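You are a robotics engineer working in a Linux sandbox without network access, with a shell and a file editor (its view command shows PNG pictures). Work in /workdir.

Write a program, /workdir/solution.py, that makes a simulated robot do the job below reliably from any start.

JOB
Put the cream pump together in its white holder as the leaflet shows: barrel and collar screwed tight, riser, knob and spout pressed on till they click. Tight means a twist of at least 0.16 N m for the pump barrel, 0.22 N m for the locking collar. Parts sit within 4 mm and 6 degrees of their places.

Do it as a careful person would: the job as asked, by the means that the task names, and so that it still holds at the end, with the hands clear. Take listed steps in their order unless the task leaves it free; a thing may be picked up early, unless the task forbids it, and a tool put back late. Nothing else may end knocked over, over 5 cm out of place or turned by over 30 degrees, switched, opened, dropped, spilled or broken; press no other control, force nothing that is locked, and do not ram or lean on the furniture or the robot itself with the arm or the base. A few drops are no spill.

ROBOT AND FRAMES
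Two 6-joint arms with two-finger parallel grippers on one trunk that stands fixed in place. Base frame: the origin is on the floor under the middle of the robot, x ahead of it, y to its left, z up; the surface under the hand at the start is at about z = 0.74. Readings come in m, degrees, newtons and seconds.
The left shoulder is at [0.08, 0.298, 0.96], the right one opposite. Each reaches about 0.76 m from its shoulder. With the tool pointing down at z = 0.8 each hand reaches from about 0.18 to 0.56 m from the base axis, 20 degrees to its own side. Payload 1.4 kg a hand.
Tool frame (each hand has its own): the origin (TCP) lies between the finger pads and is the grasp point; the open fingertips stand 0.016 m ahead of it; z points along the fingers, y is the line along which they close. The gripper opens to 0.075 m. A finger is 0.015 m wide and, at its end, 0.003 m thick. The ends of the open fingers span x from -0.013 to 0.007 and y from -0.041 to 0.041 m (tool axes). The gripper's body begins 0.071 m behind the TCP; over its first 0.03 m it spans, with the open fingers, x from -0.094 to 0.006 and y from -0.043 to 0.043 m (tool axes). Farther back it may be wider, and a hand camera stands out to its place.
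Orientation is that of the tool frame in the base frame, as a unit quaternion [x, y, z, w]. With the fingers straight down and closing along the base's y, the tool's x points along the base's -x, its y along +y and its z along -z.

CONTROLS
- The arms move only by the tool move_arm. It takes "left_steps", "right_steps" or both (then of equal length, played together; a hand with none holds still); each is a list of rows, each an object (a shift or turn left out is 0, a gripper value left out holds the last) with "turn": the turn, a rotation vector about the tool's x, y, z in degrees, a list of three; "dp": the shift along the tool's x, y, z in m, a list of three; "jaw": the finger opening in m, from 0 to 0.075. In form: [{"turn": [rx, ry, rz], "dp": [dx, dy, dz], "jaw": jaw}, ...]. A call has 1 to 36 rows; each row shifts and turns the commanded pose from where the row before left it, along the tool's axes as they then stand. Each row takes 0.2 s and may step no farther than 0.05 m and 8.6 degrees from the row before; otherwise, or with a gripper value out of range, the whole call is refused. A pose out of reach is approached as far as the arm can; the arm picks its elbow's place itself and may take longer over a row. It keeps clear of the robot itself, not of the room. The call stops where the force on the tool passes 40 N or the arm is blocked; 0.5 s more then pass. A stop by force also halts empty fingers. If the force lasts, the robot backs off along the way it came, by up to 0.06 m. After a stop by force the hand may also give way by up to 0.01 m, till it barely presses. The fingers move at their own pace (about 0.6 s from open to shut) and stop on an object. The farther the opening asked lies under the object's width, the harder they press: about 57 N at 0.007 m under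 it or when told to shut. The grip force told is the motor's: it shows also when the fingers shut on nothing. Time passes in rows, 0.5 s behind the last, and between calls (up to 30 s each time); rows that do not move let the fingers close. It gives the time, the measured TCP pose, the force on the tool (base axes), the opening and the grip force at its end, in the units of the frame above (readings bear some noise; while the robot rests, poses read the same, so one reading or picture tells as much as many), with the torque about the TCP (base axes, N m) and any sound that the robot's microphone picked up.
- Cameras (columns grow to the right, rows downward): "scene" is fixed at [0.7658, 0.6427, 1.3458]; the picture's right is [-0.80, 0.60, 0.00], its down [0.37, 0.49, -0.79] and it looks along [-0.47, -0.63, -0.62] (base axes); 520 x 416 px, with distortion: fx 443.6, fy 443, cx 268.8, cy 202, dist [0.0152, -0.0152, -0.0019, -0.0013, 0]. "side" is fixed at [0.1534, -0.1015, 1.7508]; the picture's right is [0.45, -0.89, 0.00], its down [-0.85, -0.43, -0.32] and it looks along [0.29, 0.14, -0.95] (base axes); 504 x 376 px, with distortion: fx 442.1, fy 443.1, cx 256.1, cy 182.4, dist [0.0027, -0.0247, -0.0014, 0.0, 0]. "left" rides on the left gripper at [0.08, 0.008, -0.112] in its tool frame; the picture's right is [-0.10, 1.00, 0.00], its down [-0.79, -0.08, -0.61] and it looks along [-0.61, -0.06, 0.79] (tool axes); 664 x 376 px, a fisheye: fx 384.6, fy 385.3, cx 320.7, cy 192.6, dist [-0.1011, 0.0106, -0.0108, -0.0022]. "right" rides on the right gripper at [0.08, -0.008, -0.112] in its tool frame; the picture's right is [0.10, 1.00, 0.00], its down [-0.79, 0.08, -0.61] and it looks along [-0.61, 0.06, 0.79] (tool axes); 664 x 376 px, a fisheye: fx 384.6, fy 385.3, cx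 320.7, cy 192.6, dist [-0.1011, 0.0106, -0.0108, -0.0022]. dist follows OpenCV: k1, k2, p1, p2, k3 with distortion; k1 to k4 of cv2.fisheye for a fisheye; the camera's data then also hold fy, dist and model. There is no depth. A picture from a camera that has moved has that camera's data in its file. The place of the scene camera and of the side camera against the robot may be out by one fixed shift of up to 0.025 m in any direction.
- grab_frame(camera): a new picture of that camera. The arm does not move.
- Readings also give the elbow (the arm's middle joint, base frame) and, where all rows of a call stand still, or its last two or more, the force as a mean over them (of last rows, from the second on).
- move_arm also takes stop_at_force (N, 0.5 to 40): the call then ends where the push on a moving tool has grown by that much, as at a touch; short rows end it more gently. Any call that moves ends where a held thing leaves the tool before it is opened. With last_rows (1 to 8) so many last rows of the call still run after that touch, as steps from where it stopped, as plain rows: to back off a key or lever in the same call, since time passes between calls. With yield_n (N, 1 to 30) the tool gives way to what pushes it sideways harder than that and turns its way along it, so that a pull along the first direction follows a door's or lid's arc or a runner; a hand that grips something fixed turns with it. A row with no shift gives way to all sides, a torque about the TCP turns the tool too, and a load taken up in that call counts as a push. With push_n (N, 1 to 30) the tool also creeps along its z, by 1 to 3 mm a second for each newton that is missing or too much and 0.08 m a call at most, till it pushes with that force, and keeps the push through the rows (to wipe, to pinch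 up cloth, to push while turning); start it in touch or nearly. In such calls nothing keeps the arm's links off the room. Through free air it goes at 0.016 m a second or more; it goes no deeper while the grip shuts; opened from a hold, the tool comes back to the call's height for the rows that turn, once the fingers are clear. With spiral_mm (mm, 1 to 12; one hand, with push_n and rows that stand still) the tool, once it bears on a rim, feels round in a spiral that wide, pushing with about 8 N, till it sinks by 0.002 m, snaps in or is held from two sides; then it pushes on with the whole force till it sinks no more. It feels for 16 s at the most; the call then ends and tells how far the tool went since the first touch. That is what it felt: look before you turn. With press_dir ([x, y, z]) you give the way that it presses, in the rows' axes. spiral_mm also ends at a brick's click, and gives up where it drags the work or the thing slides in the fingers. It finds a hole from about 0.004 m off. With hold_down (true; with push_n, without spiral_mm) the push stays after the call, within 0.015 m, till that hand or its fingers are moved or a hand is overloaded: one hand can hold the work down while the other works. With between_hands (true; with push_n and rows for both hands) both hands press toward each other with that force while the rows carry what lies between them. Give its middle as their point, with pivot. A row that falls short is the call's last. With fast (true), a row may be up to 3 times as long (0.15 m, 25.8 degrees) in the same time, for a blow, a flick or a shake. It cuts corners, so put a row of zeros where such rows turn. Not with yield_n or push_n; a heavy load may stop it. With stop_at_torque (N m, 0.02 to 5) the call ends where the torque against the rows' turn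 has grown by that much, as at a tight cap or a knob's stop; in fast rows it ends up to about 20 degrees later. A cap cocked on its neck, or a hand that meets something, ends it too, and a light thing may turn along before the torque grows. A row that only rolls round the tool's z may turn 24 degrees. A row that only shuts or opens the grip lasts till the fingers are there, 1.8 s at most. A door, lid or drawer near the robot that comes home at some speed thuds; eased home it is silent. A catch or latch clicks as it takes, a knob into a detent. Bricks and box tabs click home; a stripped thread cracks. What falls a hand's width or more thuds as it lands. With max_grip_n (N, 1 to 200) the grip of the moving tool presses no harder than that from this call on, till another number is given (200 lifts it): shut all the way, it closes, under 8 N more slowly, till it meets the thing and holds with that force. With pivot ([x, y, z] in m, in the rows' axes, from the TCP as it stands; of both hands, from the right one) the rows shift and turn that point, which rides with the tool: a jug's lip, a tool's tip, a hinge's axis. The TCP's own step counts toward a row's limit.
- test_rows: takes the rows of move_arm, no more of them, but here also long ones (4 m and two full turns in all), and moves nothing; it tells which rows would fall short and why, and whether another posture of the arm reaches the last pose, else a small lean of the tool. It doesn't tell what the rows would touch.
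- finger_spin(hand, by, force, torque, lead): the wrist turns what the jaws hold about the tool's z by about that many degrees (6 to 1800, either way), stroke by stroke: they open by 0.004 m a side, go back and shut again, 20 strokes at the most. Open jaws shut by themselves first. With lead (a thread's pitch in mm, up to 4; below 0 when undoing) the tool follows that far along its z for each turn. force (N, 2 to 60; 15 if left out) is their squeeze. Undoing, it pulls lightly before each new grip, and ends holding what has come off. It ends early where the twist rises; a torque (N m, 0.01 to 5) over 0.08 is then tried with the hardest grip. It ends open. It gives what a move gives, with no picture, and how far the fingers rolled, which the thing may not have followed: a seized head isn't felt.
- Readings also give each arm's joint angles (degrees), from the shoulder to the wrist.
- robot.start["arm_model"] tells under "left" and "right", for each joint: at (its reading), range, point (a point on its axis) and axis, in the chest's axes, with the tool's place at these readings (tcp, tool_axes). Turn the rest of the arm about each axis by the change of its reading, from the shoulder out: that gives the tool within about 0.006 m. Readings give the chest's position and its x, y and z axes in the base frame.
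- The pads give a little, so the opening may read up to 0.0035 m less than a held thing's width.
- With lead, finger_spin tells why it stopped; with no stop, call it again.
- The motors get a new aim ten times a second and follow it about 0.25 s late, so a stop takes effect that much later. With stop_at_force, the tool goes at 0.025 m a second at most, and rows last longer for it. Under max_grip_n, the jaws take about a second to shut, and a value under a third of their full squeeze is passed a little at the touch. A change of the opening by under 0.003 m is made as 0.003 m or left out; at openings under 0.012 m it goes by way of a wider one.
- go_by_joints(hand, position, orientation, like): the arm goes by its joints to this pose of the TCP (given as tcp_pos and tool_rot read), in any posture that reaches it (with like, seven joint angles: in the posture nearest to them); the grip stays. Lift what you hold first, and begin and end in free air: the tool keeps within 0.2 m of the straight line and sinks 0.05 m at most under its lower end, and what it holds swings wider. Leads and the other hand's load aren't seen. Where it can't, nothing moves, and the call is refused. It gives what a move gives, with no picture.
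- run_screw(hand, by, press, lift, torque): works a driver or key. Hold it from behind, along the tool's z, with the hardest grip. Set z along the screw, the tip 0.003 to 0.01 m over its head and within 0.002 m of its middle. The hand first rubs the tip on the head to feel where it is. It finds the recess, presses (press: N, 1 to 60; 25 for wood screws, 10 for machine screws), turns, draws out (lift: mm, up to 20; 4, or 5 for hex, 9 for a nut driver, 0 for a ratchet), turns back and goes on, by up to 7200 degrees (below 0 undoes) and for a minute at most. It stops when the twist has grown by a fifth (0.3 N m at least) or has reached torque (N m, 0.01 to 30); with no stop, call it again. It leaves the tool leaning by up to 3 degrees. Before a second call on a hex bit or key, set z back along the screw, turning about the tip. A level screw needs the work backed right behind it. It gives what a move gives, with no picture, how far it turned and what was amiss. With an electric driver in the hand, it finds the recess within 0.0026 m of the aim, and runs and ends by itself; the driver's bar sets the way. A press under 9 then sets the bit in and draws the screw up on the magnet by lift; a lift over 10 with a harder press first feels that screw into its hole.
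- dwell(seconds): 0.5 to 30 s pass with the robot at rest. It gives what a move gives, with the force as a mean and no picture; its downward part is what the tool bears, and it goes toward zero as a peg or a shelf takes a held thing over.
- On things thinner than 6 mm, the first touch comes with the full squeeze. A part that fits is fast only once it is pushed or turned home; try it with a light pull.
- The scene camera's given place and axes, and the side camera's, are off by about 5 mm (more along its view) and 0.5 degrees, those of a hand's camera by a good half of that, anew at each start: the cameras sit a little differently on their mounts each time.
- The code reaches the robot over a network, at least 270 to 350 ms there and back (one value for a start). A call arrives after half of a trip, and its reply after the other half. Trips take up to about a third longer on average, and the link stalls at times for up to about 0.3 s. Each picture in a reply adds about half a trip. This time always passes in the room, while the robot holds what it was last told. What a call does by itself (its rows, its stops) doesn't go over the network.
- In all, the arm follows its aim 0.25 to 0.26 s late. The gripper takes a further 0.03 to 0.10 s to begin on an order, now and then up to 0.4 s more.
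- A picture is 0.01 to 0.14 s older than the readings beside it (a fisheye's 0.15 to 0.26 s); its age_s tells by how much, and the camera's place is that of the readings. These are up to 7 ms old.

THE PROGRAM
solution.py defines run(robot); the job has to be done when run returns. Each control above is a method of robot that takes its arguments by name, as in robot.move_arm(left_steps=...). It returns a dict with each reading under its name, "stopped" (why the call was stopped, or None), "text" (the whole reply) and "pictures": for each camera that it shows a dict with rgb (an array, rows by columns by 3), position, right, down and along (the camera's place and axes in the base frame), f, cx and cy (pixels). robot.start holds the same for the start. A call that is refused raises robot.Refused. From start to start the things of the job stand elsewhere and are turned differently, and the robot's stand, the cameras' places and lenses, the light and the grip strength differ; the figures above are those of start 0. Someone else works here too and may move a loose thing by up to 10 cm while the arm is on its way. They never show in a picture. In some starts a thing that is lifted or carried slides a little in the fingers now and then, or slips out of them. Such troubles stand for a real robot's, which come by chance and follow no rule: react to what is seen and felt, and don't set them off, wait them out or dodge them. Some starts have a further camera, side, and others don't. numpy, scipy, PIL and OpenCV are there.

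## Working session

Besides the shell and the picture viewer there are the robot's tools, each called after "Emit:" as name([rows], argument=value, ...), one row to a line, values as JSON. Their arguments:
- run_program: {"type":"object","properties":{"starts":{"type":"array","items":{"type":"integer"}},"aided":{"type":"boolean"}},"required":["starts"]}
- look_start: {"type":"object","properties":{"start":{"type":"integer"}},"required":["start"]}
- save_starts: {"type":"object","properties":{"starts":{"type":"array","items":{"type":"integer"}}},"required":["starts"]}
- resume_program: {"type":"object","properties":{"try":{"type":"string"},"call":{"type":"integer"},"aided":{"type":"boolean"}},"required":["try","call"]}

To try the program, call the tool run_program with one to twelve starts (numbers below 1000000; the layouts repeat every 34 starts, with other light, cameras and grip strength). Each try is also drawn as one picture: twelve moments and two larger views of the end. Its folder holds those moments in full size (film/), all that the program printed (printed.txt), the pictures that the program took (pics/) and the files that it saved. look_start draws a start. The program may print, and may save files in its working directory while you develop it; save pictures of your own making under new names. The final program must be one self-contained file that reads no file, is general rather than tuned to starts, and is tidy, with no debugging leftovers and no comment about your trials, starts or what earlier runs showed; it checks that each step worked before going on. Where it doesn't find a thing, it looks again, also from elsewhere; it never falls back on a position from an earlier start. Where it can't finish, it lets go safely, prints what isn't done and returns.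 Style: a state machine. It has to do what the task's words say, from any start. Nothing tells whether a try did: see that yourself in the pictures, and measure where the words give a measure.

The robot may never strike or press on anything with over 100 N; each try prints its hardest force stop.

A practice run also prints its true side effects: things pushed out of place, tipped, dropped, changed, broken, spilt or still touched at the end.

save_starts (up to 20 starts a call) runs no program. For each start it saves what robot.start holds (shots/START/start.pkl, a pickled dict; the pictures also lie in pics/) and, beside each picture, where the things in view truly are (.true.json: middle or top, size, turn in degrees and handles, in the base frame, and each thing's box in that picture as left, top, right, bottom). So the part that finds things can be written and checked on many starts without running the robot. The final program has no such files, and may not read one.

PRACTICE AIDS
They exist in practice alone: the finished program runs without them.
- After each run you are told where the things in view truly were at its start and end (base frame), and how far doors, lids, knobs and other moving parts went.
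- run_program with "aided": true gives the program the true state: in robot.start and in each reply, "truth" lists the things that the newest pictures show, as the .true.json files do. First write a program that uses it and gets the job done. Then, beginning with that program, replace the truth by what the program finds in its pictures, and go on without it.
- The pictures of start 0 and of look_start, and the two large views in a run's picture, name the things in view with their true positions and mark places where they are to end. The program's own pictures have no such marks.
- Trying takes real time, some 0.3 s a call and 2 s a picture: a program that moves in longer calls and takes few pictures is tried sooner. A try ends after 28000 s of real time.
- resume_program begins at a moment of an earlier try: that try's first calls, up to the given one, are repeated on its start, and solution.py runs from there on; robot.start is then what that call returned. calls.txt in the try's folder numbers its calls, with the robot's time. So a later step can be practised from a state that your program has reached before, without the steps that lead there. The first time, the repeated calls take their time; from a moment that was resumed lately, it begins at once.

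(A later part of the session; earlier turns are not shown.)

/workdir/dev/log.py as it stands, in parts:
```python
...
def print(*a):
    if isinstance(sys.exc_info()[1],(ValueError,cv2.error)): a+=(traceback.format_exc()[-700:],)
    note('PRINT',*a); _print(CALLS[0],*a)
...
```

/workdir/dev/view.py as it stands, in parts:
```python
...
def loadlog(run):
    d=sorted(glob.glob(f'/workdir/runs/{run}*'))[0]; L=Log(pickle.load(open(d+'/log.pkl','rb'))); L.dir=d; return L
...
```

Emit:
run_program(starts=[14,15,16,17,18,19,20,21,22,23], aided=true)

```text
start 14: the program ran to its end; ended at 2285 s after 1133 calls; force stops 0; side effects: none; picture: runs/057_start14/film.png
truly, at the start (base frame, m): valve body middle [0.282, -0.036, 0.76], turned -28.0 degrees; valve ball middle [0.41, 0.132, 0.755], turned -83.0 degrees; valve ball middle [0.442, 0.107, 0.755], turned -70.0 degrees; return spring middle [0.549, -0.123, 0.767], turned 133.0 degrees; pump plunger middle [0.371, 0.182, 0.785], turned 75.0 degrees; cover plate middle [0.565, -0.229, 0.746], turned -68.0 degrees; pump barrel middle [0.568, 0.193, 0.76], turned 81.0 degrees; riser tube middle [0.433, -0.376, 0.808], turned -95.0 degrees; locking collar middle [0.32, -0.18, 0.75], turned -138.0 degrees; pump knob middle [0.458, -0.201, 0.752], turned -30.0 degrees; pump spout middle [0.426, -0.451, 0.779], turned -95.0 degrees; drying board middle [0.382, 0.158, 0.752], turned -94.0 degrees; drying board middle [0.383, -0.371, 0.76], turned -95.0 degrees; leaflet middle [0.749, -0.117, 0.873], turned -86.0 degrees; red plug middle [0.334, 0.458, 0.747], turned -90.0 degrees; green plug middle [0.25, 0.458, 0.747], turned -90.0 degrees
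truly, at the end (base frame, m): valve body middle [0.439, -0.099, 0.768], turned -90.0 degrees; return spring middle [0.439, -0.07, 0.805], turned 133.0 degrees; pump plunger middle [0.439, -0.069, 0.87], turned -164.0 degrees; cover plate middle [0.439, -0.1, 0.851], turned -92.0 degrees; pump barrel middle [0.439, -0.07, 0.819], turned 165.0 degrees; riser tube middle [0.439, -0.134, 0.835], turned -61.0 degrees; locking collar middle [0.439, -0.07, 0.867], turned 164.0 degrees; pump knob middle [0.439, -0.069, 0.91], turned -91.0 degrees; pump spout middle [0.414, -0.133, 0.897], turned -90.0 degrees; green plug middle [0.25, 0.458, 0.747], turned -90.0 degrees; red plug middle [0.334, 0.458, 0.747], turned -90.0 degrees; drying board middle [0.383, -0.371, 0.76], turned -95.0 degrees; drying board middle [0.382, 0.158, 0.752], turned -94.0 degrees
52 Setback: the body slipped out of the fingers.
132 The body is in place.
165 The first ball is in place.
179 Setback: the second ball slipped out of the fingers.
249 The second ball is in place.
395 The barrel is in place.
409 Setback: the riser slipped out of the fingers.
494 The riser is in place.
535 The spring is in place.
551 Setback: the plunger slipped out of the fingers.
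627 The plunger is in place.
643 Setback: the cover slipped out of the fingers.
801 The cover is in place.
957 The collar is in place.
971 Setback: the knob slipped out of the fingers.
1068 The knob is in place.
1131 The spout is in place.
1133 The pump is together.

start 15: the program ran to its end; ended at 1909 s after 1028 calls; force stops 0; side effects: none; picture: runs/057_start15/film.png
truly, at the start (base frame, m): valve body middle [0.252, 0.116, 0.76], turned 100.0 degrees; valve ball middle [0.5, 0.324, 0.747], turned 167.0 degrees; valve ball middle [0.418, 0.119, 0.755], turned -30.0 degrees; return spring middle [0.254, -0.021, 0.767], turned -141.0 degrees; pump plunger middle [0.526, 0.042, 0.777], turned -19.0 degrees; cover plate middle [0.272, -0.183, 0.751], turned -56.0 degrees; pump barrel middle [0.547, 0.242, 0.76], turned 103.0 degrees; riser tube middle [0.448, -0.3, 0.808], turned -90.0 degrees; locking collar middle [0.551, -0.229, 0.75], turned 104.0 degrees; pump knob middle [0.302, -0.336, 0.76], turned 88.0 degrees; pump spout middle [0.449, -0.375, 0.779], turned -90.0 degrees; drying board middle [0.398, 0.195, 0.752], turned -90.0 degrees; drying board middle [0.398, -0.3, 0.76], turned -90.0 degrees; red plug middle [0.334, 0.508, 0.747], turned -90.0 degrees; green plug middle [0.25, 0.508, 0.747], turned -90.0 degrees; leaflet middle [0.729, 0.038, 0.873], turned -98.0 degrees
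truly, at the end (base frame, m): valve body middle [0.439, -0.049, 0.768], turned -90.0 degrees; valve ball middle [0.438, -0.084, 0.763], turned -173.0 degrees; return spring middle [0.439, -0.02, 0.805], turned 146.0 degrees; pump plunger middle [0.439, -0.02, 0.87], turned -25.0 degrees; cover plate middle [0.439, -0.05, 0.851], turned -92.0 degrees; pump barrel middle [0.439, -0.02, 0.819], turned -106.0 degrees; riser tube middle [0.439, -0.084, 0.835], turned -97.0 degrees; locking collar middle [0.439, -0.02, 0.867], turned 109.0 degrees; pump knob middle [0.439, -0.02, 0.91], turned 73.0 degrees; pump spout middle [0.414, -0.084, 0.897], turned -91.0 degrees; green plug middle [0.25, 0.508, 0.747], turned -90.0 degrees; red plug middle [0.334, 0.508, 0.747], turned -90.0 degrees; blue plug middle [0.292, 0.578, 0.747], turned -90.0 degrees; yellow plug middle [0.376, 0.578, 0.747], turned -90.0 degrees; drying board middle [0.398, -0.3, 0.76], turned -90.0 degrees; drying board middle [0.398, 0.195, 0.752], turned -90.0 degrees
83 The body is in place.
107 The first ball is in place.
121 Setback: the second ball slipped out of the fingers.
191 The second ball is in place.
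208 Setback: the barrel slipped out of the fingers.
402 The barrel is in place.
444 The riser is in place.
495 The spring is in place.
538 The plunger is in place.
621 The cover is in place.
636 Setback: the collar slipped out of the fingers.
867 The collar is in place.
881 Setback: the knob slipped out of the fingers.
977 The knob is in place.
1026 The spout is in place.
1028 The pump is together.

start 16: the program ran to its end; ended at 2151 s after 1036 calls; force stops 0; side effects: none; picture: runs/057_start16/film.png
truly, at the start (base frame, m): valve body middle [0.262, 0.119, 0.768], turned 180.0 degrees; valve ball middle [0.242, -0.067, 0.747], turned -30.0 degrees; valve ball middle [0.479, 0.302, 0.747], turned -88.0 degrees; return spring middle [0.329, -0.197, 0.767], turned -90.0 degrees; pump plunger middle [0.306, -0.044, 0.777], turned 97.0 degrees; cover plate middle [0.41, -0.323, 0.754], turned 78.0 degrees; pump barrel middle [0.245, -0.185, 0.76], turned -131.0 degrees; riser tube middle [0.473, -0.38, 0.808], turned -102.0 degrees; locking collar middle [0.454, -0.144, 0.754], turned -156.0 degrees; pump knob middle [0.26, -0.341, 0.752], turned 45.0 degrees; pump spout middle [0.457, -0.454, 0.779], turned -102.0 degrees; drying board middle [0.424, -0.369, 0.76], turned -102.0 degrees; drying board middle [0.334, 0.135, 0.752], turned -87.0 degrees; leaflet middle [0.683, -0.108, 0.873], turned -90.0 degrees
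truly, at the end (base frame, m): valve body middle [0.388, -0.099, 0.768], turned -90.0 degrees; valve ball middle [0.388, -0.07, 0.769], turned -4.0 degrees; valve ball middle [0.387, -0.134, 0.763], turned -128.0 degrees; return spring middle [0.39, -0.069, 0.805], turned -109.0 degrees; pump plunger middle [0.389, -0.07, 0.87], turned 60.0 degrees; cover plate middle [0.388, -0.1, 0.851], turned -91.0 degrees; pump barrel middle [0.388, -0.07, 0.819], turned -70.0 degrees; riser tube middle [0.388, -0.134, 0.835], turned -52.0 degrees; locking collar middle [0.388, -0.07, 0.867], turned -63.0 degrees; pump knob middle [0.389, -0.07, 0.91], turned 39.0 degrees; pump spout middle [0.364, -0.134, 0.897], turned -90.0 degrees; red plug middle [0.284, 0.458, 0.747], turned -90.0 degrees; green plug middle [0.2, 0.458, 0.747], turned -90.0 degrees; drying board middle [0.424, -0.369, 0.76], turned -102.0 degrees; drying board middle [0.334, 0.135, 0.752], turned -87.0 degrees; yellow price ticket middle [0.35, -0.829, 0.77], turned -90.0 degrees
73 The body is in place.
101 The first ball is in place.
114 Setback: the second ball slipped out of the fingers.
180 The second ball is in place.
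194 Setback: the barrel slipped out of the fingers.
401 The barrel is in place.
449 The riser is in place.
465 Setback: the spring slipped out of the fingers.
543 The spring is in place.
582 The plunger is in place.
588 Setback: the cover is not where it was.
639 Setback: the cover slipped out of the fingers.
725 The cover is in place.
890 The collar is in place.
903 Setback: the knob slipped out of the fingers.
999 The knob is in place.
1034 The spout is in place.
1036 The pump is together.

start 17: the program ran to its end; ended at 2040 s after 913 calls; force stops 0; side effects: none; picture: runs/057_start17/film.png
truly, at the start (base frame, m): valve body middle [0.603, 0.257, 0.76], turned 129.0 degrees; valve ball middle [0.299, 0.068, 0.747], turned -159.0 degrees; valve ball middle [0.632, 0.009, 0.747], turned -29.0 degrees; return spring middle [0.337, 0.413, 0.767], turned -3.0 degrees; pump plunger middle [0.552, -0.097, 0.777], turned -85.0 degrees; cover plate middle [0.496, -0.412, 0.751], turned -15.0 degrees; pump barrel middle [0.353, -0.077, 0.76], turned -170.0 degrees; riser tube middle [0.448, -0.25, 0.808], turned -90.0 degrees; locking collar middle [0.576, -0.211, 0.75], turned -81.0 degrees; pump knob middle [0.257, -0.258, 0.752], turned -120.0 degrees; pump spout middle [0.449, -0.325, 0.779], turned -90.0 degrees; drying board middle [0.398, 0.245, 0.752], turned -90.0 degrees; yellow price ticket middle [0.4, -0.729, 0.77], turned -90.0 degrees; drying board middle [0.398, -0.25, 0.76], turned -90.0 degrees; green price ticket middle [0.4, -0.792, 0.77], turned -90.0 degrees; lane divider middle [0.498, -0.729, 0.769], turned -90.0 degrees
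truly, at the end (base frame, m): valve body middle [0.438, 0.001, 0.768], turned -90.0 degrees; return spring middle [0.438, 0.031, 0.805], turned -147.0 degrees; pump plunger middle [0.438, 0.03, 0.87], turned -62.0 degrees; cover plate middle [0.489, -0.341, 0.77], turned -36.0 degrees; pump barrel middle [0.438, 0.03, 0.819], turned 149.0 degrees; riser tube middle [0.438, -0.034, 0.835], turned -101.0 degrees; locking collar middle [0.576, -0.211, 0.75], turned -81.0 degrees; pump knob middle [0.257, -0.258, 0.752], turned -120.0 degrees; pump spout middle [0.448, -0.323, 0.779], turned -93.0 degrees; green plug middle [0.25, 0.558, 0.747], turned -90.0 degrees; red plug middle [0.334, 0.558, 0.747], turned -90.0 degrees; blue plug middle [0.292, 0.628, 0.747], turned -90.0 degrees; yellow plug middle [0.376, 0.628, 0.747], turned -90.0 degrees; drying board middle [0.398, 0.245, 0.752], turned -90.0 degrees; yellow price ticket middle [0.4, -0.729, 0.77], turned -90.0 degrees; drying board middle [0.398, -0.25, 0.76], turned -90.0 degrees
102 The body is in place.
115 Setback: the first ball slipped out of the fingers.
218 The first ball is in place.
224 Setback: the second ball is not on its seat.
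330 The second ball is in place.
495 The barrel is in place.
509 Setback: the riser slipped out of the fingers.
560 Setback: the riser slipped out of the fingers.
646 The riser is in place.
660 Setback: the spring slipped out of the fingers.
738 The spring is in place.
774 The plunger is in place.
788 Setback: the cover slipped out of the fingers.
832 Setback: the cover is not where it was.
874 Setback: the cover is not where it was.
913 Setback: no way to bring the cover.
913 Not done: cover, collar, knob, spout.

start 18: the program ran to its end; ended at 2147 s after 1170 calls; force stops 0; side effects: none; picture: runs/057_start18/film.png
truly, at the start (base frame, m): valve body middle [0.416, 0.374, 0.767], turned -15.0 degrees; valve ball middle [0.281, 0.341, 0.747], turned 70.0 degrees; valve ball middle [0.476, 0.137, 0.755], turned 61.0 degrees; return spring middle [0.269, 0.29, 0.752], turned -101.0 degrees; pump plunger middle [0.322, 0.083, 0.777], turned -27.0 degrees; cover plate middle [0.287, -0.046, 0.746], turned -117.0 degrees; pump barrel middle [0.562, 0.144, 0.76], turned 120.0 degrees; riser tube middle [0.448, -0.25, 0.808], turned -90.0 degrees; locking collar middle [0.604, -0.342, 0.75], turned 168.0 degrees; pump knob middle [0.367, -0.27, 0.76], turned -125.0 degrees; pump spout middle [0.449, -0.325, 0.779], turned -90.0 degrees; drying board middle [0.398, 0.245, 0.752], turned -90.0 degrees; drying board middle [0.398, -0.25, 0.76], turned -90.0 degrees; leaflet middle [0.735, 0.026, 0.873], turned -91.0 degrees
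truly, at the end (base frame, m): valve body middle [0.439, 0.002, 0.768], turned -90.0 degrees; valve ball middle [0.438, 0.03, 0.769], turned -54.0 degrees; valve ball middle [0.438, -0.034, 0.763], turned -37.0 degrees; return spring middle [0.44, 0.032, 0.805], turned 50.0 degrees; pump plunger middle [0.439, 0.031, 0.87], turned 162.0 degrees; cover plate middle [0.438, 0.0, 0.851], turned -90.0 degrees; pump barrel middle [0.439, 0.031, 0.819], turned -104.0 degrees; riser tube middle [0.439, -0.033, 0.835], turned -79.0 degrees; locking collar middle [0.439, 0.031, 0.867], turned 171.0 degrees; pump knob middle [0.439, 0.031, 0.91], turned -15.0 degrees; pump spout middle [0.414, -0.034, 0.897], turned -89.0 degrees; green plug middle [0.25, 0.558, 0.747], turned -90.0 degrees; red plug middle [0.334, 0.558, 0.747], turned -90.0 degrees; blue plug middle [0.292, 0.628, 0.747], turned -90.0 degrees; yellow plug middle [0.376, 0.628, 0.747], turned -90.0 degrees; drying board middle [0.398, -0.25, 0.76], turned -90.0 degrees
56 Setback: the body slipped out of the fingers.
125 The body is in place.
156 The first ball is in place.
172 Setback: the second ball slipped out of the fingers.
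243 The second ball is in place.
256 Setback: the barrel slipped out of the fingers.
461 The barrel is in place.
506 The riser is in place.
577 The spring is in place.
590 Setback: the plunger slipped out of the fingers.
711 The plunger is in place.
779 The cover is in place.
796 Setback: the collar slipped out of the fingers.
1044 The collar is in place.
1102 The knob is in place.
1168 The spout is in place.
1170 The pump is together.

start 19: the program ran to its end; ended at 2418 s after 1224 calls; force stops 0; side effects: none; picture: runs/057_start19/film.png
truly, at the start (base frame, m): valve body middle [0.337, 0.347, 0.767], turned 8.0 degrees; valve ball middle [0.56, 0.136, 0.747], turned 46.0 degrees; valve ball middle [0.451, 0.092, 0.747], turned -3.0 degrees; return spring middle [0.498, 0.414, 0.767], turned -136.0 degrees; pump plunger middle [0.633, 0.276, 0.777], turned 2.0 degrees; cover plate middle [0.605, 0.003, 0.746], turned 93.0 degrees; pump barrel middle [0.351, 0.242, 0.768], turned 52.0 degrees; riser tube middle [0.494, -0.236, 0.808], turned -91.0 degrees; locking collar middle [0.594, -0.228, 0.75], turned 158.0 degrees; pump knob middle [0.29, -0.33, 0.752], turned -69.0 degrees; pump spout middle [0.493, -0.311, 0.779], turned -91.0 degrees; drying board middle [0.448, 0.245, 0.752], turned -90.0 degrees; drying board middle [0.444, -0.236, 0.76], turned -91.0 degrees; yellow price ticket middle [0.45, -0.729, 0.77], turned -90.0 degrees; red plug middle [0.384, 0.558, 0.747], turned -90.0 degrees; green plug middle [0.3, 0.558, 0.747], turned -90.0 degrees
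truly, at the end (base frame, m): valve body middle [0.489, 0.001, 0.768], turned -90.0 degrees; return spring middle [0.488, 0.031, 0.805], turned 173.0 degrees; pump plunger middle [0.489, 0.031, 0.87], turned -47.0 degrees; cover plate middle [0.489, -0.001, 0.851], turned -92.0 degrees; pump barrel middle [0.489, 0.03, 0.819], turned 165.0 degrees; riser tube middle [0.489, -0.034, 0.835], turned -73.0 degrees; locking collar middle [0.489, 0.03, 0.867], turned 16.0 degrees; pump knob middle [0.489, 0.031, 0.91], turned 41.0 degrees; pump spout middle [0.464, -0.034, 0.897], turned -88.0 degrees; green plug middle [0.3, 0.558, 0.747], turned -90.0 degrees; red plug middle [0.384, 0.558, 0.747], turned -90.0 degrees; blue plug middle [0.342, 0.628, 0.747], turned -90.0 degrees; yellow price ticket middle [0.45, -0.729, 0.77], turned -90.0 degrees; drying board middle [0.448, 0.245, 0.752], turned -90.0 degrees; drying board middle [0.444, -0.235, 0.76], turned -91.0 degrees; green price ticket middle [0.45, -0.792, 0.77], turned -90.0 degrees
59 Setback: the cover slipped out of the fingers.
158 The body is in place.
193 The first ball is in place.
202 Setback: missed the second ball.
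260 Setback: the second ball slipped out of the fingers.
337 The second ball is in place.
491 The barrel is in place.
542 The riser is in place.
557 Setback: the spring slipped out of the fingers.
638 The spring is in place.
653 Setback: the plunger slipped out of the fingers.
778 The plunger is in place.
843 The cover is in place.
858 Setback: the collar slipped out of the fingers.
1110 The collar is in place.
1176 The knob is in place.
1222 The spout is in place.
1224 The pump is together.

start 20: the program ran to its end; ended at 2104 s after 1168 calls; force stops 0; side effects: none; picture: runs/057_start20/film.png
truly, at the start (base frame, m): valve body middle [0.562, 0.169, 0.76], turned -76.0 degrees; valve ball middle [0.285, 0.158, 0.755], turned -122.0 degrees; valve ball middle [0.321, 0.036, 0.755], turned -174.0 degrees; return spring middle [0.475, -0.011, 0.767], turned -73.0 degrees; pump plunger middle [0.469, 0.111, 0.777], turned -171.0 degrees; cover plate middle [0.359, -0.524, 0.751], turned 30.0 degrees; pump barrel middle [0.249, 0.211, 0.768], turned -21.0 degrees; riser tube middle [0.484, -0.393, 0.808], turned -88.0 degrees; locking collar middle [0.453, -0.18, 0.754], turned 89.0 degrees; pump knob middle [0.254, -0.279, 0.752], turned 136.0 degrees; pump spout middle [0.487, -0.468, 0.779], turned -88.0 degrees; red plug middle [0.284, 0.408, 0.747], turned -90.0 degrees; blue plug middle [0.242, 0.478, 0.747], turned -90.0 degrees; yellow plug middle [0.326, 0.478, 0.747], turned -90.0 degrees; green plug middle [0.2, 0.408, 0.747], turned -90.0 degrees; drying board middle [0.434, -0.394, 0.76], turned -88.0 degrees
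truly, at the end (base frame, m): valve body middle [0.388, -0.149, 0.768], turned -90.0 degrees; valve ball middle [0.387, -0.185, 0.763], turned -77.0 degrees; valve ball middle [0.388, -0.121, 0.769], turned -127.0 degrees; return spring middle [0.39, -0.12, 0.805], turned -66.0 degrees; pump plunger middle [0.389, -0.121, 0.87], turned 170.0 degrees; cover plate middle [0.388, -0.151, 0.851], turned -92.0 degrees; pump barrel middle [0.388, -0.12, 0.819], turned 92.0 degrees; riser tube middle [0.388, -0.184, 0.835], turned 73.0 degrees; locking collar middle [0.388, -0.12, 0.867], turned 69.0 degrees; pump knob middle [0.389, -0.121, 0.91], turned -80.0 degrees; pump spout middle [0.364, -0.184, 0.897], turned -90.0 degrees; blue plug middle [0.242, 0.478, 0.747], turned -90.0 degrees; green plug middle [0.2, 0.408, 0.747], turned -90.0 degrees; red plug middle [0.284, 0.408, 0.747], turned -90.0 degrees; yellow plug middle [0.326, 0.478, 0.747], turned -90.0 degrees; drying board middle [0.433, -0.394, 0.76], turned -88.0 degrees
76 The body is in place.
92 Setback: the first ball slipped out of the fingers.
164 The first ball is in place.
196 The second ball is in place.
211 Setback: the barrel slipped out of the fingers.
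414 The barrel is in place.
429 Setback: the riser slipped out of the fingers.
538 The riser is in place.
580 The spring is in place.
631 The plunger is in place.
649 Setback: the cover slipped out of the fingers.
820 The cover is in place.
834 Setback: the collar slipped out of the fingers.
1057 The collar is in place.
1122 The knob is in place.
1166 The spout is in place.
1168 The pump is together.

start 21: the program ran to its end; ended at 1098 s after 416 calls; force stops 1, the hardest at 69 N; side effects: none; picture: runs/057_start21/film.png
truly, at the start (base frame, m): valve body middle [0.588, 0.112, 0.76], turned -25.0 degrees; valve ball middle [0.231, -0.037, 0.747], turned -35.0 degrees; valve ball middle [0.473, 0.064, 0.747], turned 178.0 degrees; return spring middle [0.308, -0.024, 0.752], turned -9.0 degrees; pump plunger middle [0.498, -0.002, 0.777], turned -65.0 degrees; cover plate middle [0.497, -0.499, 0.746], turned 81.0 degrees; pump barrel middle [0.413, 0.23, 0.768], turned -115.0 degrees; riser tube middle [0.398, -0.4, 0.808], turned -90.0 degrees; locking collar middle [0.253, -0.215, 0.75], turned -144.0 degrees; pump knob middle [0.22, -0.294, 0.752], turned 151.0 degrees; pump spout middle [0.399, -0.475, 0.779], turned -90.0 degrees; red plug middle [0.284, 0.408, 0.747], turned -90.0 degrees; blue plug middle [0.242, 0.478, 0.747], turned -90.0 degrees; yellow plug middle [0.326, 0.478, 0.747], turned -90.0 degrees; green plug middle [0.2, 0.408, 0.747], turned -90.0 degrees; drying board middle [0.348, -0.4, 0.76], turned -90.0 degrees
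truly, at the end (base frame, m): valve body middle [0.388, -0.15, 0.768], turned -90.0 degrees; valve ball middle [0.388, -0.12, 0.769], turned -70.0 degrees; return spring middle [0.326, -0.098, 0.752], turned -7.0 degrees; pump plunger middle [0.495, 0.053, 0.75], turned 13.0 degrees; cover plate middle [0.497, -0.499, 0.746], turned 81.0 degrees; pump barrel middle [0.405, 0.241, 0.768], turned -103.0 degrees; riser tube middle [0.398, -0.4, 0.808], turned -90.0 degrees; locking collar middle [0.253, -0.215, 0.75], turned -144.0 degrees; pump knob middle [0.22, -0.294, 0.752], turned 151.0 degrees; pump spout middle [0.399, -0.475, 0.779], turned -90.0 degrees; blue plug middle [0.242, 0.478, 0.747], turned -90.0 degrees; green plug middle [0.2, 0.408, 0.747], turned -90.0 degrees; red plug middle [0.284, 0.408, 0.747], turned -90.0 degrees; yellow plug middle [0.326, 0.478, 0.747], turned -90.0 degrees; drying board middle [0.348, -0.4, 0.76], turned -90.0 degrees
57 Setback: the body slipped out of the fingers.
133 The body is in place.
147 Setback: the first ball slipped out of the fingers.
249 The first ball is in place.
255 Setback: the second ball is not on its seat.
336 Setback: the second ball is not on its seat.
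398 Setback: the left hand met something.
399 Setback: the left arm was stopped.
416 Not done: second ball, barrel, riser, spring, plunger, cover, collar, knob, spout.

start 22: the program ran to its end; ended at 1172 s after 429 calls; force stops 0; side effects: none; picture: runs/057_start22/film.png
truly, at the start (base frame, m): valve body middle [0.622, 0.433, 0.76], turned -37.0 degrees; valve ball middle [0.451, 0.302, 0.755], turned 5.0 degrees; valve ball middle [0.544, 0.338, 0.755], turned 125.0 degrees; return spring middle [0.312, 0.105, 0.767], turned 136.0 degrees; pump plunger middle [0.364, 0.359, 0.785], turned -28.0 degrees; cover plate middle [0.368, -0.002, 0.746], turned 44.0 degrees; pump barrel middle [0.626, 0.047, 0.761], turned -28.0 degrees; riser tube middle [0.498, -0.2, 0.808], turned -90.0 degrees; locking collar middle [0.385, 0.118, 0.75], turned -30.0 degrees; pump knob middle [0.65, -0.336, 0.752], turned -17.0 degrees; pump spout middle [0.499, -0.275, 0.779], turned -90.0 degrees; green plug middle [0.3, 0.608, 0.747], turned -90.0 degrees; red plug middle [0.384, 0.608, 0.747], turned -90.0 degrees; drying board middle [0.448, -0.2, 0.76], turned -90.0 degrees; blue plug middle [0.342, 0.678, 0.747], turned -90.0 degrees; yellow plug middle [0.426, 0.678, 0.747], turned -90.0 degrees
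truly, at the end (base frame, m): valve body middle [0.488, 0.051, 0.768], turned -90.0 degrees; valve ball middle [0.488, 0.079, 0.769], turned -36.0 degrees; valve ball middle [0.745, 0.256, 0.747], turned 98.0 degrees; return spring middle [0.312, 0.105, 0.767], turned 136.0 degrees; pump plunger middle [0.364, 0.359, 0.785], turned -28.0 degrees; cover plate middle [0.368, -0.002, 0.746], turned 44.0 degrees; pump barrel middle [0.626, 0.047, 0.761], turned -28.0 degrees; riser tube middle [0.498, -0.2, 0.808], turned -90.0 degrees; locking collar middle [0.385, 0.118, 0.75], turned -30.0 degrees; pump knob middle [0.65, -0.336, 0.752], turned -17.0 degrees; pump spout middle [0.499, -0.275, 0.779], turned -90.0 degrees; green plug middle [0.3, 0.608, 0.747], turned -90.0 degrees; red plug middle [0.384, 0.608, 0.747], turned -90.0 degrees; blue plug middle [0.342, 0.678, 0.747], turned -90.0 degrees; yellow price ticket middle [0.45, -0.679, 0.77], turned -90.0 degrees; drying board middle [0.448, 0.295, 0.752], turned -90.0 degrees
59 Setback: the body slipped out of the fingers.
146 The body is in place.
172 The first ball is in place.
187 Setback: the second ball slipped out of the fingers.
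262 Setback: no way to bring the second ball.
344 Setback: the second ball is not on its seat.
427 Setback: the second ball is not on its seat.
429 Not done: second ball, barrel, riser, spring, plunger, cover, collar, knob, spout.

start 23: the program ran to its end; ended at 2211 s after 1119 calls; force stops 0; side effects: none; picture: runs/057_start23/film.png
truly, at the start (base frame, m): valve body middle [0.405, 0.242, 0.768], turned -35.0 degrees; valve ball middle [0.581, 0.291, 0.755], turned -106.0 degrees; valve ball middle [0.566, 0.232, 0.755], turned -88.0 degrees; return spring middle [0.525, 0.023, 0.767], turned -15.0 degrees; pump plunger middle [0.297, 0.153, 0.777], turned 149.0 degrees; cover plate middle [0.266, -0.396, 0.751], turned -117.0 degrees; pump barrel middle [0.472, 0.064, 0.76], turned -53.0 degrees; riser tube middle [0.446, -0.306, 0.808], turned -92.0 degrees; locking collar middle [0.38, -0.127, 0.755], turned -169.0 degrees; pump knob middle [0.553, -0.149, 0.752], turned -91.0 degrees; pump spout middle [0.445, -0.381, 0.779], turned -92.0 degrees; drying board middle [0.396, -0.304, 0.76], turned -92.0 degrees; drying board middle [0.489, 0.244, 0.752], turned -94.0 degrees; yellow price ticket middle [0.4, -0.779, 0.77], turned -90.0 degrees; red plug middle [0.334, 0.508, 0.747], turned -90.0 degrees; green plug middle [0.25, 0.508, 0.747], turned -90.0 degrees
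truly, at the end (base frame, m): valve body middle [0.438, -0.049, 0.768], turned -90.0 degrees; return spring middle [0.44, -0.021, 0.805], turned 15.0 degrees; pump plunger middle [0.439, -0.02, 0.87], turned 116.0 degrees; cover plate middle [0.438, -0.051, 0.851], turned -92.0 degrees; pump barrel middle [0.438, -0.02, 0.819], turned 160.0 degrees; riser tube middle [0.438, -0.084, 0.835], turned -74.0 degrees; locking collar middle [0.438, -0.02, 0.867], turned 93.0 degrees; pump knob middle [0.439, -0.02, 0.91], turned -86.0 degrees; pump spout middle [0.414, -0.084, 0.897], turned -91.0 degrees; green plug middle [0.25, 0.508, 0.747], turned -90.0 degrees; red plug middle [0.334, 0.508, 0.747], turned -90.0 degrees; blue plug middle [0.292, 0.578, 0.747], turned -90.0 degrees; yellow plug middle [0.376, 0.578, 0.747], turned -90.0 degrees; drying board middle [0.396, -0.304, 0.76], turned -92.0 degrees; yellow price ticket middle [0.4, -0.779, 0.77], turned -90.0 degrees; drying board middle [0.489, 0.244, 0.752], turned -94.0 degrees
84 The body is in place.
119 The first ball is in place.
132 Setback: the second ball slipped out of the fingers.
200 The second ball is in place.
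217 Setback: the barrel slipped out of the fingers.
436 The barrel is in place.
451 Setback: the riser slipped out of the fingers.
503 Setback: the collar slipped out of the fingers.
637 The riser is in place.
683 The spring is in place.
726 The plunger is in place.
743 Setback: the cover slipped out of the fingers.
832 The cover is in place.
1007 The collar is in place.
1057 The knob is in place.
1117 The spout is in place.
1119 The pump is together.
```

```bash
cd /workdir; grep -E "DROP|PRINT|  plan | ball (\[|UNK)" runs/057_start21/notes.txt | grep -v look | cut -c1-150; awk '$1>=374 && $1<=402' runs/057_start21/notes.txt | cut -c1-210 | tail -32; cd dev; python - <<'E'
from view import *
L=loadlog('057_start21'); last={}
for e in L:
    if e[0]=='truth':
        for t in e[2]:
            if t['name'] in('valve ball','pump plunger','return spring','pump barrel'):
                k=t['name'],tuple(np.round(np.array(t['middle'])/0.012))
                if k not in last: last[k]=1; print(e[1],t['name'],t['middle'])
E
```

```text
44      first ball [226. -38. 747.] t0 y0
44      second ball [469.  65. 747.] t0 y0
44   plan body [587. 113. 760.] t0 y-25 | left cost 2.9 at [35.  0. 33.] tilt 40>40 seat
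55 DROP body [517. -13. 852.] t2 y-52
57 PRINT Setback: the body slipped out of the fingers.
96      first ball [227. -38. 747.] t0 y0
96      second ball [435.  39. 747.] t0 y0
96   plan body [483.  47. 765.] t90 y-39 | left cost 6.2 at [35.  0. 33.] tilt 37>60 seat
133 PRINT The body is in place.
133   plan first ball [227. -38. 747.] t0 y0 | right cost 1.3 at [0. 0. 7.] tilt 10>10 seat
145 DROP first ball [ 364. -105.  815.] t1 y-51
147 PRINT Setback: the first ball slipped out of the fingers.
186      first ball [434.  39. 747.] t0 y0
186      second ball UNKNOWN
223      first ball [434.  40. 747.] t0 y0
223      second ball UNKNOWN
223   plan first ball [434.  40. 747.] t0 y0 | right cost 1.9 at [0. 0. 7.] tilt 20>20 seat
249 PRINT The first ball is in place.
249   plan second ball [435.  39. 747.] t0 y0 | right cost 1.9 at [0. 0. 7.] tilt 20>20 seat
255 PRINT Setback: the second ball is not on its seat.
293      first ball [ 385. -121.  769.] t1 y-90
293      second ball UNKNOWN
330      first ball [ 385. -121.  769.] t1 y-90
330      second ball UNKNOWN
330   plan second ball [ 385. -186.  764.] t1 y-90 | right cost 1.9 at [0. 0. 7.] tilt 21>20 seat
336 PRINT Setback: the second ball is not on its seat.
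374      first ball [ 385. -121.  769.] t1 y-90
374      second ball [364. 212. 755.] t0 y0
374   plan second ball [364. 212. 755.] t0 y0 | left cost 3.8 at [0. 0. 7.] tilt 40>40 seat
398 PRINT Setback: the left hand met something.
399 PRINT Setback: the left arm was stopped.
416 PRINT Not done: second ball, barrel, riser, spring, plunger, cover, collar, knob, spout.
374      spout [ 400. -479.  778.] t1 y-90
374 == plan second ball t=1021 cpu=207 mem=311
374   plan second ball [364. 212. 755.] t0 y0 | left cost 3.8 at [0. 0. 7.] tilt 40>40 seat
374 == fetch second ball t=1021 cpu=209 mem=311
376     look l 
379     look l second ball 0.21/9 second ball [367. 215. 755.] t0 y-0
381     look l second ball 0.32/8 second ball [367. 215. 755.] t0 y0
382   < grip strain [-0.3  0.3  0.3] F [ 1. -2.  2.] gap 12.9 off [-0.2  0.3 -0.   0.   0.  -1.2]
384     look l second ball 0.33/11 [  36.4 -135.7  -13.4    5.2    0.    19.8]
384     NOT SEEN
384 == insert second ball t=1050 cpu=209 mem=311
385   > move_arm None heard: thud
386     look l second ball 0.20/10 [  36.4 -135.7  -13.4    5.2    0.    19.8]
386     NOT SEEN
386 == enter second ball t=1055 cpu=210 mem=311
387     look l body 0.03/75 second ball 0.19/9 [ 0.7  3.3  0.6 21.   4.3 53.8]
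391     look l body 0.03/74 second ball 0.20/9 [ 0.7  1.4  1.6 27.5  5.7 51.5]
393     look l body 0.03/74 second ball 0.30/11 [ 1.5  0.8  1.7 29.9  6.8 51.3]
394     look l body 0.02/75 second ball 0.21/10 [ 1.6  0.8  1.7 30.   6.9 51.4]
394   < align None [ 1.6  0.8 -0.  -4.8  7.1 43.4] strain [2.3 1.5 0.3] F [ 1.  9. 12.] gap 12.6
394   < offer None [ 1.6  0.8 -0.  -4.8  7.1 43.4] strain [2.3 1.5 0.3] F [ 1.  9. 12.] gap 12.6
395   > peck [ 2.7 -2.1  0.   8.6  9.9 44.5] strain [  5.3 -10.7   7. ] F [1. 4. 8.] gap 12.3
397     look l body 0.03/65 second ball 0.29/12 [ 0.9 -2.8  0.7 47.4  1.3 52.1]
398 PRINT Setback: the left hand met something.
398 == recover second ball t=1069 cpu=212 mem=311
399   > move_arm stopped in row 17 (left hand): the force on the tool passed its limit at 69 N (the readings are from after the stop); the commanded pose is now the measured one stops so far: 1, the hardest at 
399 PRINT Setback: the left arm was stopped.
399 == finish second ball t=1073 cpu=212 mem=311
400   > move_arm None stops so far: 1, the hardest at 69 N
401     look l second ball 0.33/11 [  36.4 -135.7  -13.4    5.2    0.    19.8]
401     NOT SEEN
402   > move_arm None stops so far: 1, the hardest at 69 NTraceback (most recent call last):
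  File "<stdin>", line 7, in <module>
KeyError: 'middle'
```

```bash
cd /workdir && ls && wc -l src/* && cat build.sh
```

```text
build.sh
dev
kin.py
pics
runs
shots
solution.py
src
start0
tmp
truth.py
up.py
   101 src/00_head.py
   205 src/10_shapes.py
    58 src/15_models.py
   129 src/20_camera.py
    84 src/25_fit.py
   228 src/30_belief.py
   112 src/35_hand.py
    81 src/38_terrain.py
   135 src/40_world.py
   215 src/50_arm.py
   156 src/55_grasp.py
   396 src/60_search.py
    32 src/65_steps.py
   217 src/68_plan.py
   199 src/70_cell.py
   283 src/72_join.py
   182 src/80_job.py
  2813 total
## ctx13
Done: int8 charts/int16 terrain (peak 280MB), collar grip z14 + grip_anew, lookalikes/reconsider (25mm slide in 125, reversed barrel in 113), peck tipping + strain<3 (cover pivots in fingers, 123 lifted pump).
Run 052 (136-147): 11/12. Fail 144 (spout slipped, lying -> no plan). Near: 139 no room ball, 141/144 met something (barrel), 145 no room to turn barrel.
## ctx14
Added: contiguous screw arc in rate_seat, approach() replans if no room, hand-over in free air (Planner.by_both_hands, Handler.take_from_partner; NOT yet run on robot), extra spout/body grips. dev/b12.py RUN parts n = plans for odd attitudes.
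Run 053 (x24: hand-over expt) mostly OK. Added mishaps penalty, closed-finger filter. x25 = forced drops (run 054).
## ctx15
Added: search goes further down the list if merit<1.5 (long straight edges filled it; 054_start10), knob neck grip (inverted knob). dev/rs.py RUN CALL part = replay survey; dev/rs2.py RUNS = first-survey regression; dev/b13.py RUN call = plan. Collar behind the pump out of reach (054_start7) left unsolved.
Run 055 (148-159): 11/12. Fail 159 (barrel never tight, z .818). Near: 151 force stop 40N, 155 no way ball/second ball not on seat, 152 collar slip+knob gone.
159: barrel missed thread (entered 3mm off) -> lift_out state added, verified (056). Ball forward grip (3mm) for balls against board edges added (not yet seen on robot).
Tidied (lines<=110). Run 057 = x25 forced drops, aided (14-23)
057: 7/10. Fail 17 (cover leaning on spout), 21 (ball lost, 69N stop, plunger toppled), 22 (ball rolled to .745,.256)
#!/bin/sh
# ./build.sh -> final ; ./build.sh dev/x.py -> with hooks and that run()
cd /workdir
if [ -z "$1" ]; then cat src/*.py > solution.py; else cat src/*.py dev/hooks.py "$@" > solution.py; fi
python -c "import solution" && wc -l solution.py
```

```bash
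cd /workdir && cat src/70_cell.py
```

```text
# ---------------------------------------------------------------------------------------------
# Skills: looking, picking up and putting down.
# ---------------------------------------------------------------------------------------------

# Postures of the left arm from which its camera sees its half of the table.
SURVEY = np.array([[-40, 5, 110, 80, -10, -45], [-20, 40, 65, 65, 20, -90], [-5, 5, 120, 45, 40, -100],
                   [25, 35, 80, 60, 35, -95], [5, 35, 65, 80, -20, 95], [-30, 35, 80, 65, -40, 95],
                   [-10, -15, 135, 50, -40, 90], [-40, -25, 150, 25, -35, 95]]) * DEG
NARROW = 0.014      # an opening at which the fingers hide little
GENTLE, FIRM = 5, 200       # newtons; a firm grip at the edge of the pads squeezes a ball out


class Handler:
    def __init__(self, robot):
        self.world = World(robot.start)
        self.things = self.world.things
        self.arms = {name: Arm(robot, self.world, hand) for name, hand in self.world.hands.items()}
        for name, arm in self.arms.items():
            arm.partner = self.arms[self.world.other(arm.hand).name]
            self.world.match_fingers(arm.hand, Picture(robot.start["pictures"][name], arm.hand.gap))
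        self.chance = np.random.default_rng(0)

    def calibrate(self):
        for arm in self.arms.values():
            arm.jaws(NARROW)
            self.world.match_fingers(arm.hand, arm.picture())

    def park(self):
        """Parks both arms, and one that was just stopped last."""
        for arm in sorted(self.arms.values(), key=lambda arm: arm.halted):
            arm.park()

    def survey(self, variety):
        """Looks over the whole table. `variety` moves the viewpoints off their usual places."""
        views = []
        try:
            self.park()
            for arm in self.arms.values():
                side = arm.hand.side
                for posture in SURVEY * (side, 1, 1, 1, side, side):
                    posture = posture + variety * self.chance.uniform(-1, 1, 6) * (10, 0, 0, 4, 8, 15) * DEG
                    if arm.go(np.clip(posture, LOWEST + 10 * DEG, HIGHEST - 10 * DEG), NARROW):
                        views.append(View(self.world, arm.hand, arm.picture()).keep())
                arm.park()
            if views:
                take_stock(self.world, views)
        finally:
            self.world.belief.dismiss(len(views))

    def look(self, arm, *things):
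        return self.world.learn(View(self.world, arm.hand, arm.picture()), *things)

    def sees(self, arm, thing):
        """Looks for a thing where it is believed to be, and then farther round."""
        view = View(self.world, arm.hand, arm.picture())
        if thing.shape is BALL and not thing.held():
            self.world.learn(view)
            merit, place = spot_ball(self.world, [view], thing, thing.pose(), 12)
            if merit > 0:
                thing.reset(view.camera, inverse(view.camera.pose()) @ place)
                thing.attach(None)
                thing.doubt(0.1, (1.2, 1.2, 0.7))
            return merit > 0
        self.world.reconsider(view, thing)
        fit, = self.world.learn(view, thing)
        if fit.share < GOOD_FIT:
            fit, = self.world.match([(view, thing)], 12 * thing.wobble())
        return fit.share > GOOD_FIT

    def watch(self, arm, points, but, preference, skip=0):
        """Brings an arm's camera to where it sees these points."""
        postures = viewpoints(self.world, arm.hand, points, preference, but)
        return any(arm.go(posture, OPEN) for posture in (postures[skip:] + postures[:skip])[:6])

    def seek(self, arm, thing):
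        """Looks for a thing from where the hand is, and failing that from elsewhere."""
        points = thing.landmarks()
        if self.sees(arm, thing):
            return True
        return self.watch(arm, points, [thing], crosswise(arm.eye(), points, 0.7)) and self.sees(arm, thing)

    def approach(self, arm, thing, grasp):
        """Brings the open hand over a thing. Tells whether the grasp still suits it, seen from there."""
        def come_above():
            arm.travel(arm.above(thing.pose() @ grasp.tool, grasp.opening, 12 * MM), grasp.opening)
            return arm.hand.posture()

        arm.partner.park()
        above, believed = come_above(), thing.pose()
        thing.doubt((1, 1, 2), (2, 2, 0.5))
        if not self.seek(arm, thing):
            thing.lose()
            raise Setback(f"the {thing.name} is not where it was")
        if length(to_twist(inverse(believed) @ thing.pose())[:3]) > 90 * DEG:
            return False
        if self.world.ring_offset(thing) is None:
            posture = arm.posture_for(thing.pose() @ grasp.tool)
            if self.world.terrain().room(arm.hand, posture[None], grasp.opening) < -2.5 * MM:
                return False
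        if abs(arm.hand.posture() - above).max() > 10 * DEG:
            come_above()
        return True

    def grip(self, arm, thing, grasp):
        in_ring = self.world.ring_offset(thing) is not None
        (self.delve if in_ring else self.close_in)(arm, thing, grasp)
        if not grasp.holds_at(arm.jaws(SHUT, max_grip_n=GENTLE if in_ring else FIRM)):
            arm.jaws(grasp.opening)
            thing.lose()
            raise Setback(f"missed the {thing.name}")
        arm.origin = thing.pose()
        self.take_over(arm, thing, grasp)

    def close_in(self, arm, thing, grasp):
        """Brings the open fingers round a thing, by sight."""
        def tool(height=0.0):
            return shifted(z=height) @ thing.pose() @ grasp.tool

        for height in (0.012, 0):
            arm.settle(tool(height), 1.5 * MM, tries=2)
            if self.look(arm, thing)[0].absent and thing.shape is not BALL:
                thing.lose()
                raise Setback(f"the {thing.name} has gone")
        arm.settle(tool(), 1 * MM, tries=3)

    def delve(self, arm, ball, grasp):
        """The fingers fit into the ring only in its middle, and hardly wider open than the ball."""
        tool = shifted(*0.014 * EZ - self.world.ring_offset(ball)) @ ball.pose() @ grasp.tool
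        arm.jaws(grasp.width + 1.4 * MM)
        arm.settle(tool)
        self.look(arm, ball)
        arm.settle(tool)
        for _ in range(10):
            if arm.push(-2 * MM * EZ, step=1.1 * MM) or arm.strain()[2] > 4.5 * MM:
                break

    @staticmethod
    def take_over(arm, thing, grasp):
        """The pads have drawn the part into their middle, and parallel to them."""
        local = seen(arm.hand, thing)
        point = carry(local, grasp.point)
        across = unit(EY - local[:3, 2] * local[1, 2]) if grasp.round else local[:3, :3] @ grasp.tool[:3, 1]
        thing.reset(arm.hand, shifted(y=-point[1]) @ about(point, swing(across, EY)) @ local)
        thing.loosen(spread((1, 2, 1.5), (1, 0.3, 1)), arm.hand.pose() @ shifted(*point * (1, 0, 1)))
        arm.load, arm.grasp = thing, grasp

    def pick(self, arm, thing, grasp):
        self.grip(arm, thing, grasp)
        arm.glide(shifted(z=0.028) @ arm.hand.pose(), step=0.01)
        arm.trim()
        self.check_hold(arm)

    def check_hold(self, arm):
        """A held thing may slide between the pads."""
        arm.load.loosen(spread((0.3, 2, 0.3), (2, 0.1, 2)), arm.hand.pose())
        return self.sees(arm, arm.load)

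    def bring(self, arm, place):
        """Carries the held thing to this pose in free air."""
        arm.travel(arm.posture_for(arm.tool_for(place)))
        self.check_hold(arm)

    def take_from_partner(self, arm, grasp):
        """Takes a thing out of the other hand. The hand that ends empty backs out along its fingers."""
        giver, thing = arm.partner, arm.partner.load

        def tool(back=0.0):
            return thing.pose() @ grasp.tool @ shifted(z=-back)

        if not arm.go(arm.posture_for(tool(APART)), grasp.opening):
            raise Setback(f"no free way for the {arm.name} arm")
        empty, opening = arm, grasp.opening
        try:
            for back in (APART, 0.025, 0):
                arm.settle(tool(back), 1.5 * MM, tries=2)
                self.look(arm, thing)
            arm.settle(tool(), 1 * MM, tries=3)
            if not grasp.holds_at(arm.jaws(SHUT, max_grip_n=FIRM)):
                raise Setback(f"missed the {thing.name}")
            self.take_over(arm, thing, grasp)
            empty, opening, giver.load = giver, giver.grasp.opening, None
        finally:
            empty.jaws(opening)
            empty.glide(empty.hand.pose() @ shifted(z=-APART), step=0.015)
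            empty.park()

    def set_down(self, arm, place):
        thing = arm.load
        self.bring(arm, shifted(z=0.025) @ place)
        arm.settle(arm.tool_for(shifted(z=0.008) @ place), 1.5 * MM, tries=3)
        for _ in range(12):
            if (arm.push(-2 * MM * EZ, step=1.1 * MM) or arm.strain()[2] > 3.5 * MM
                    or thing.centre()[2] < carry(place, thing.shape.centre)[2] - 1.5 * MM):
                break
        arm.release(None)
        thing.doubt(2, 1.5)
        self.sees(arm, thing)
```

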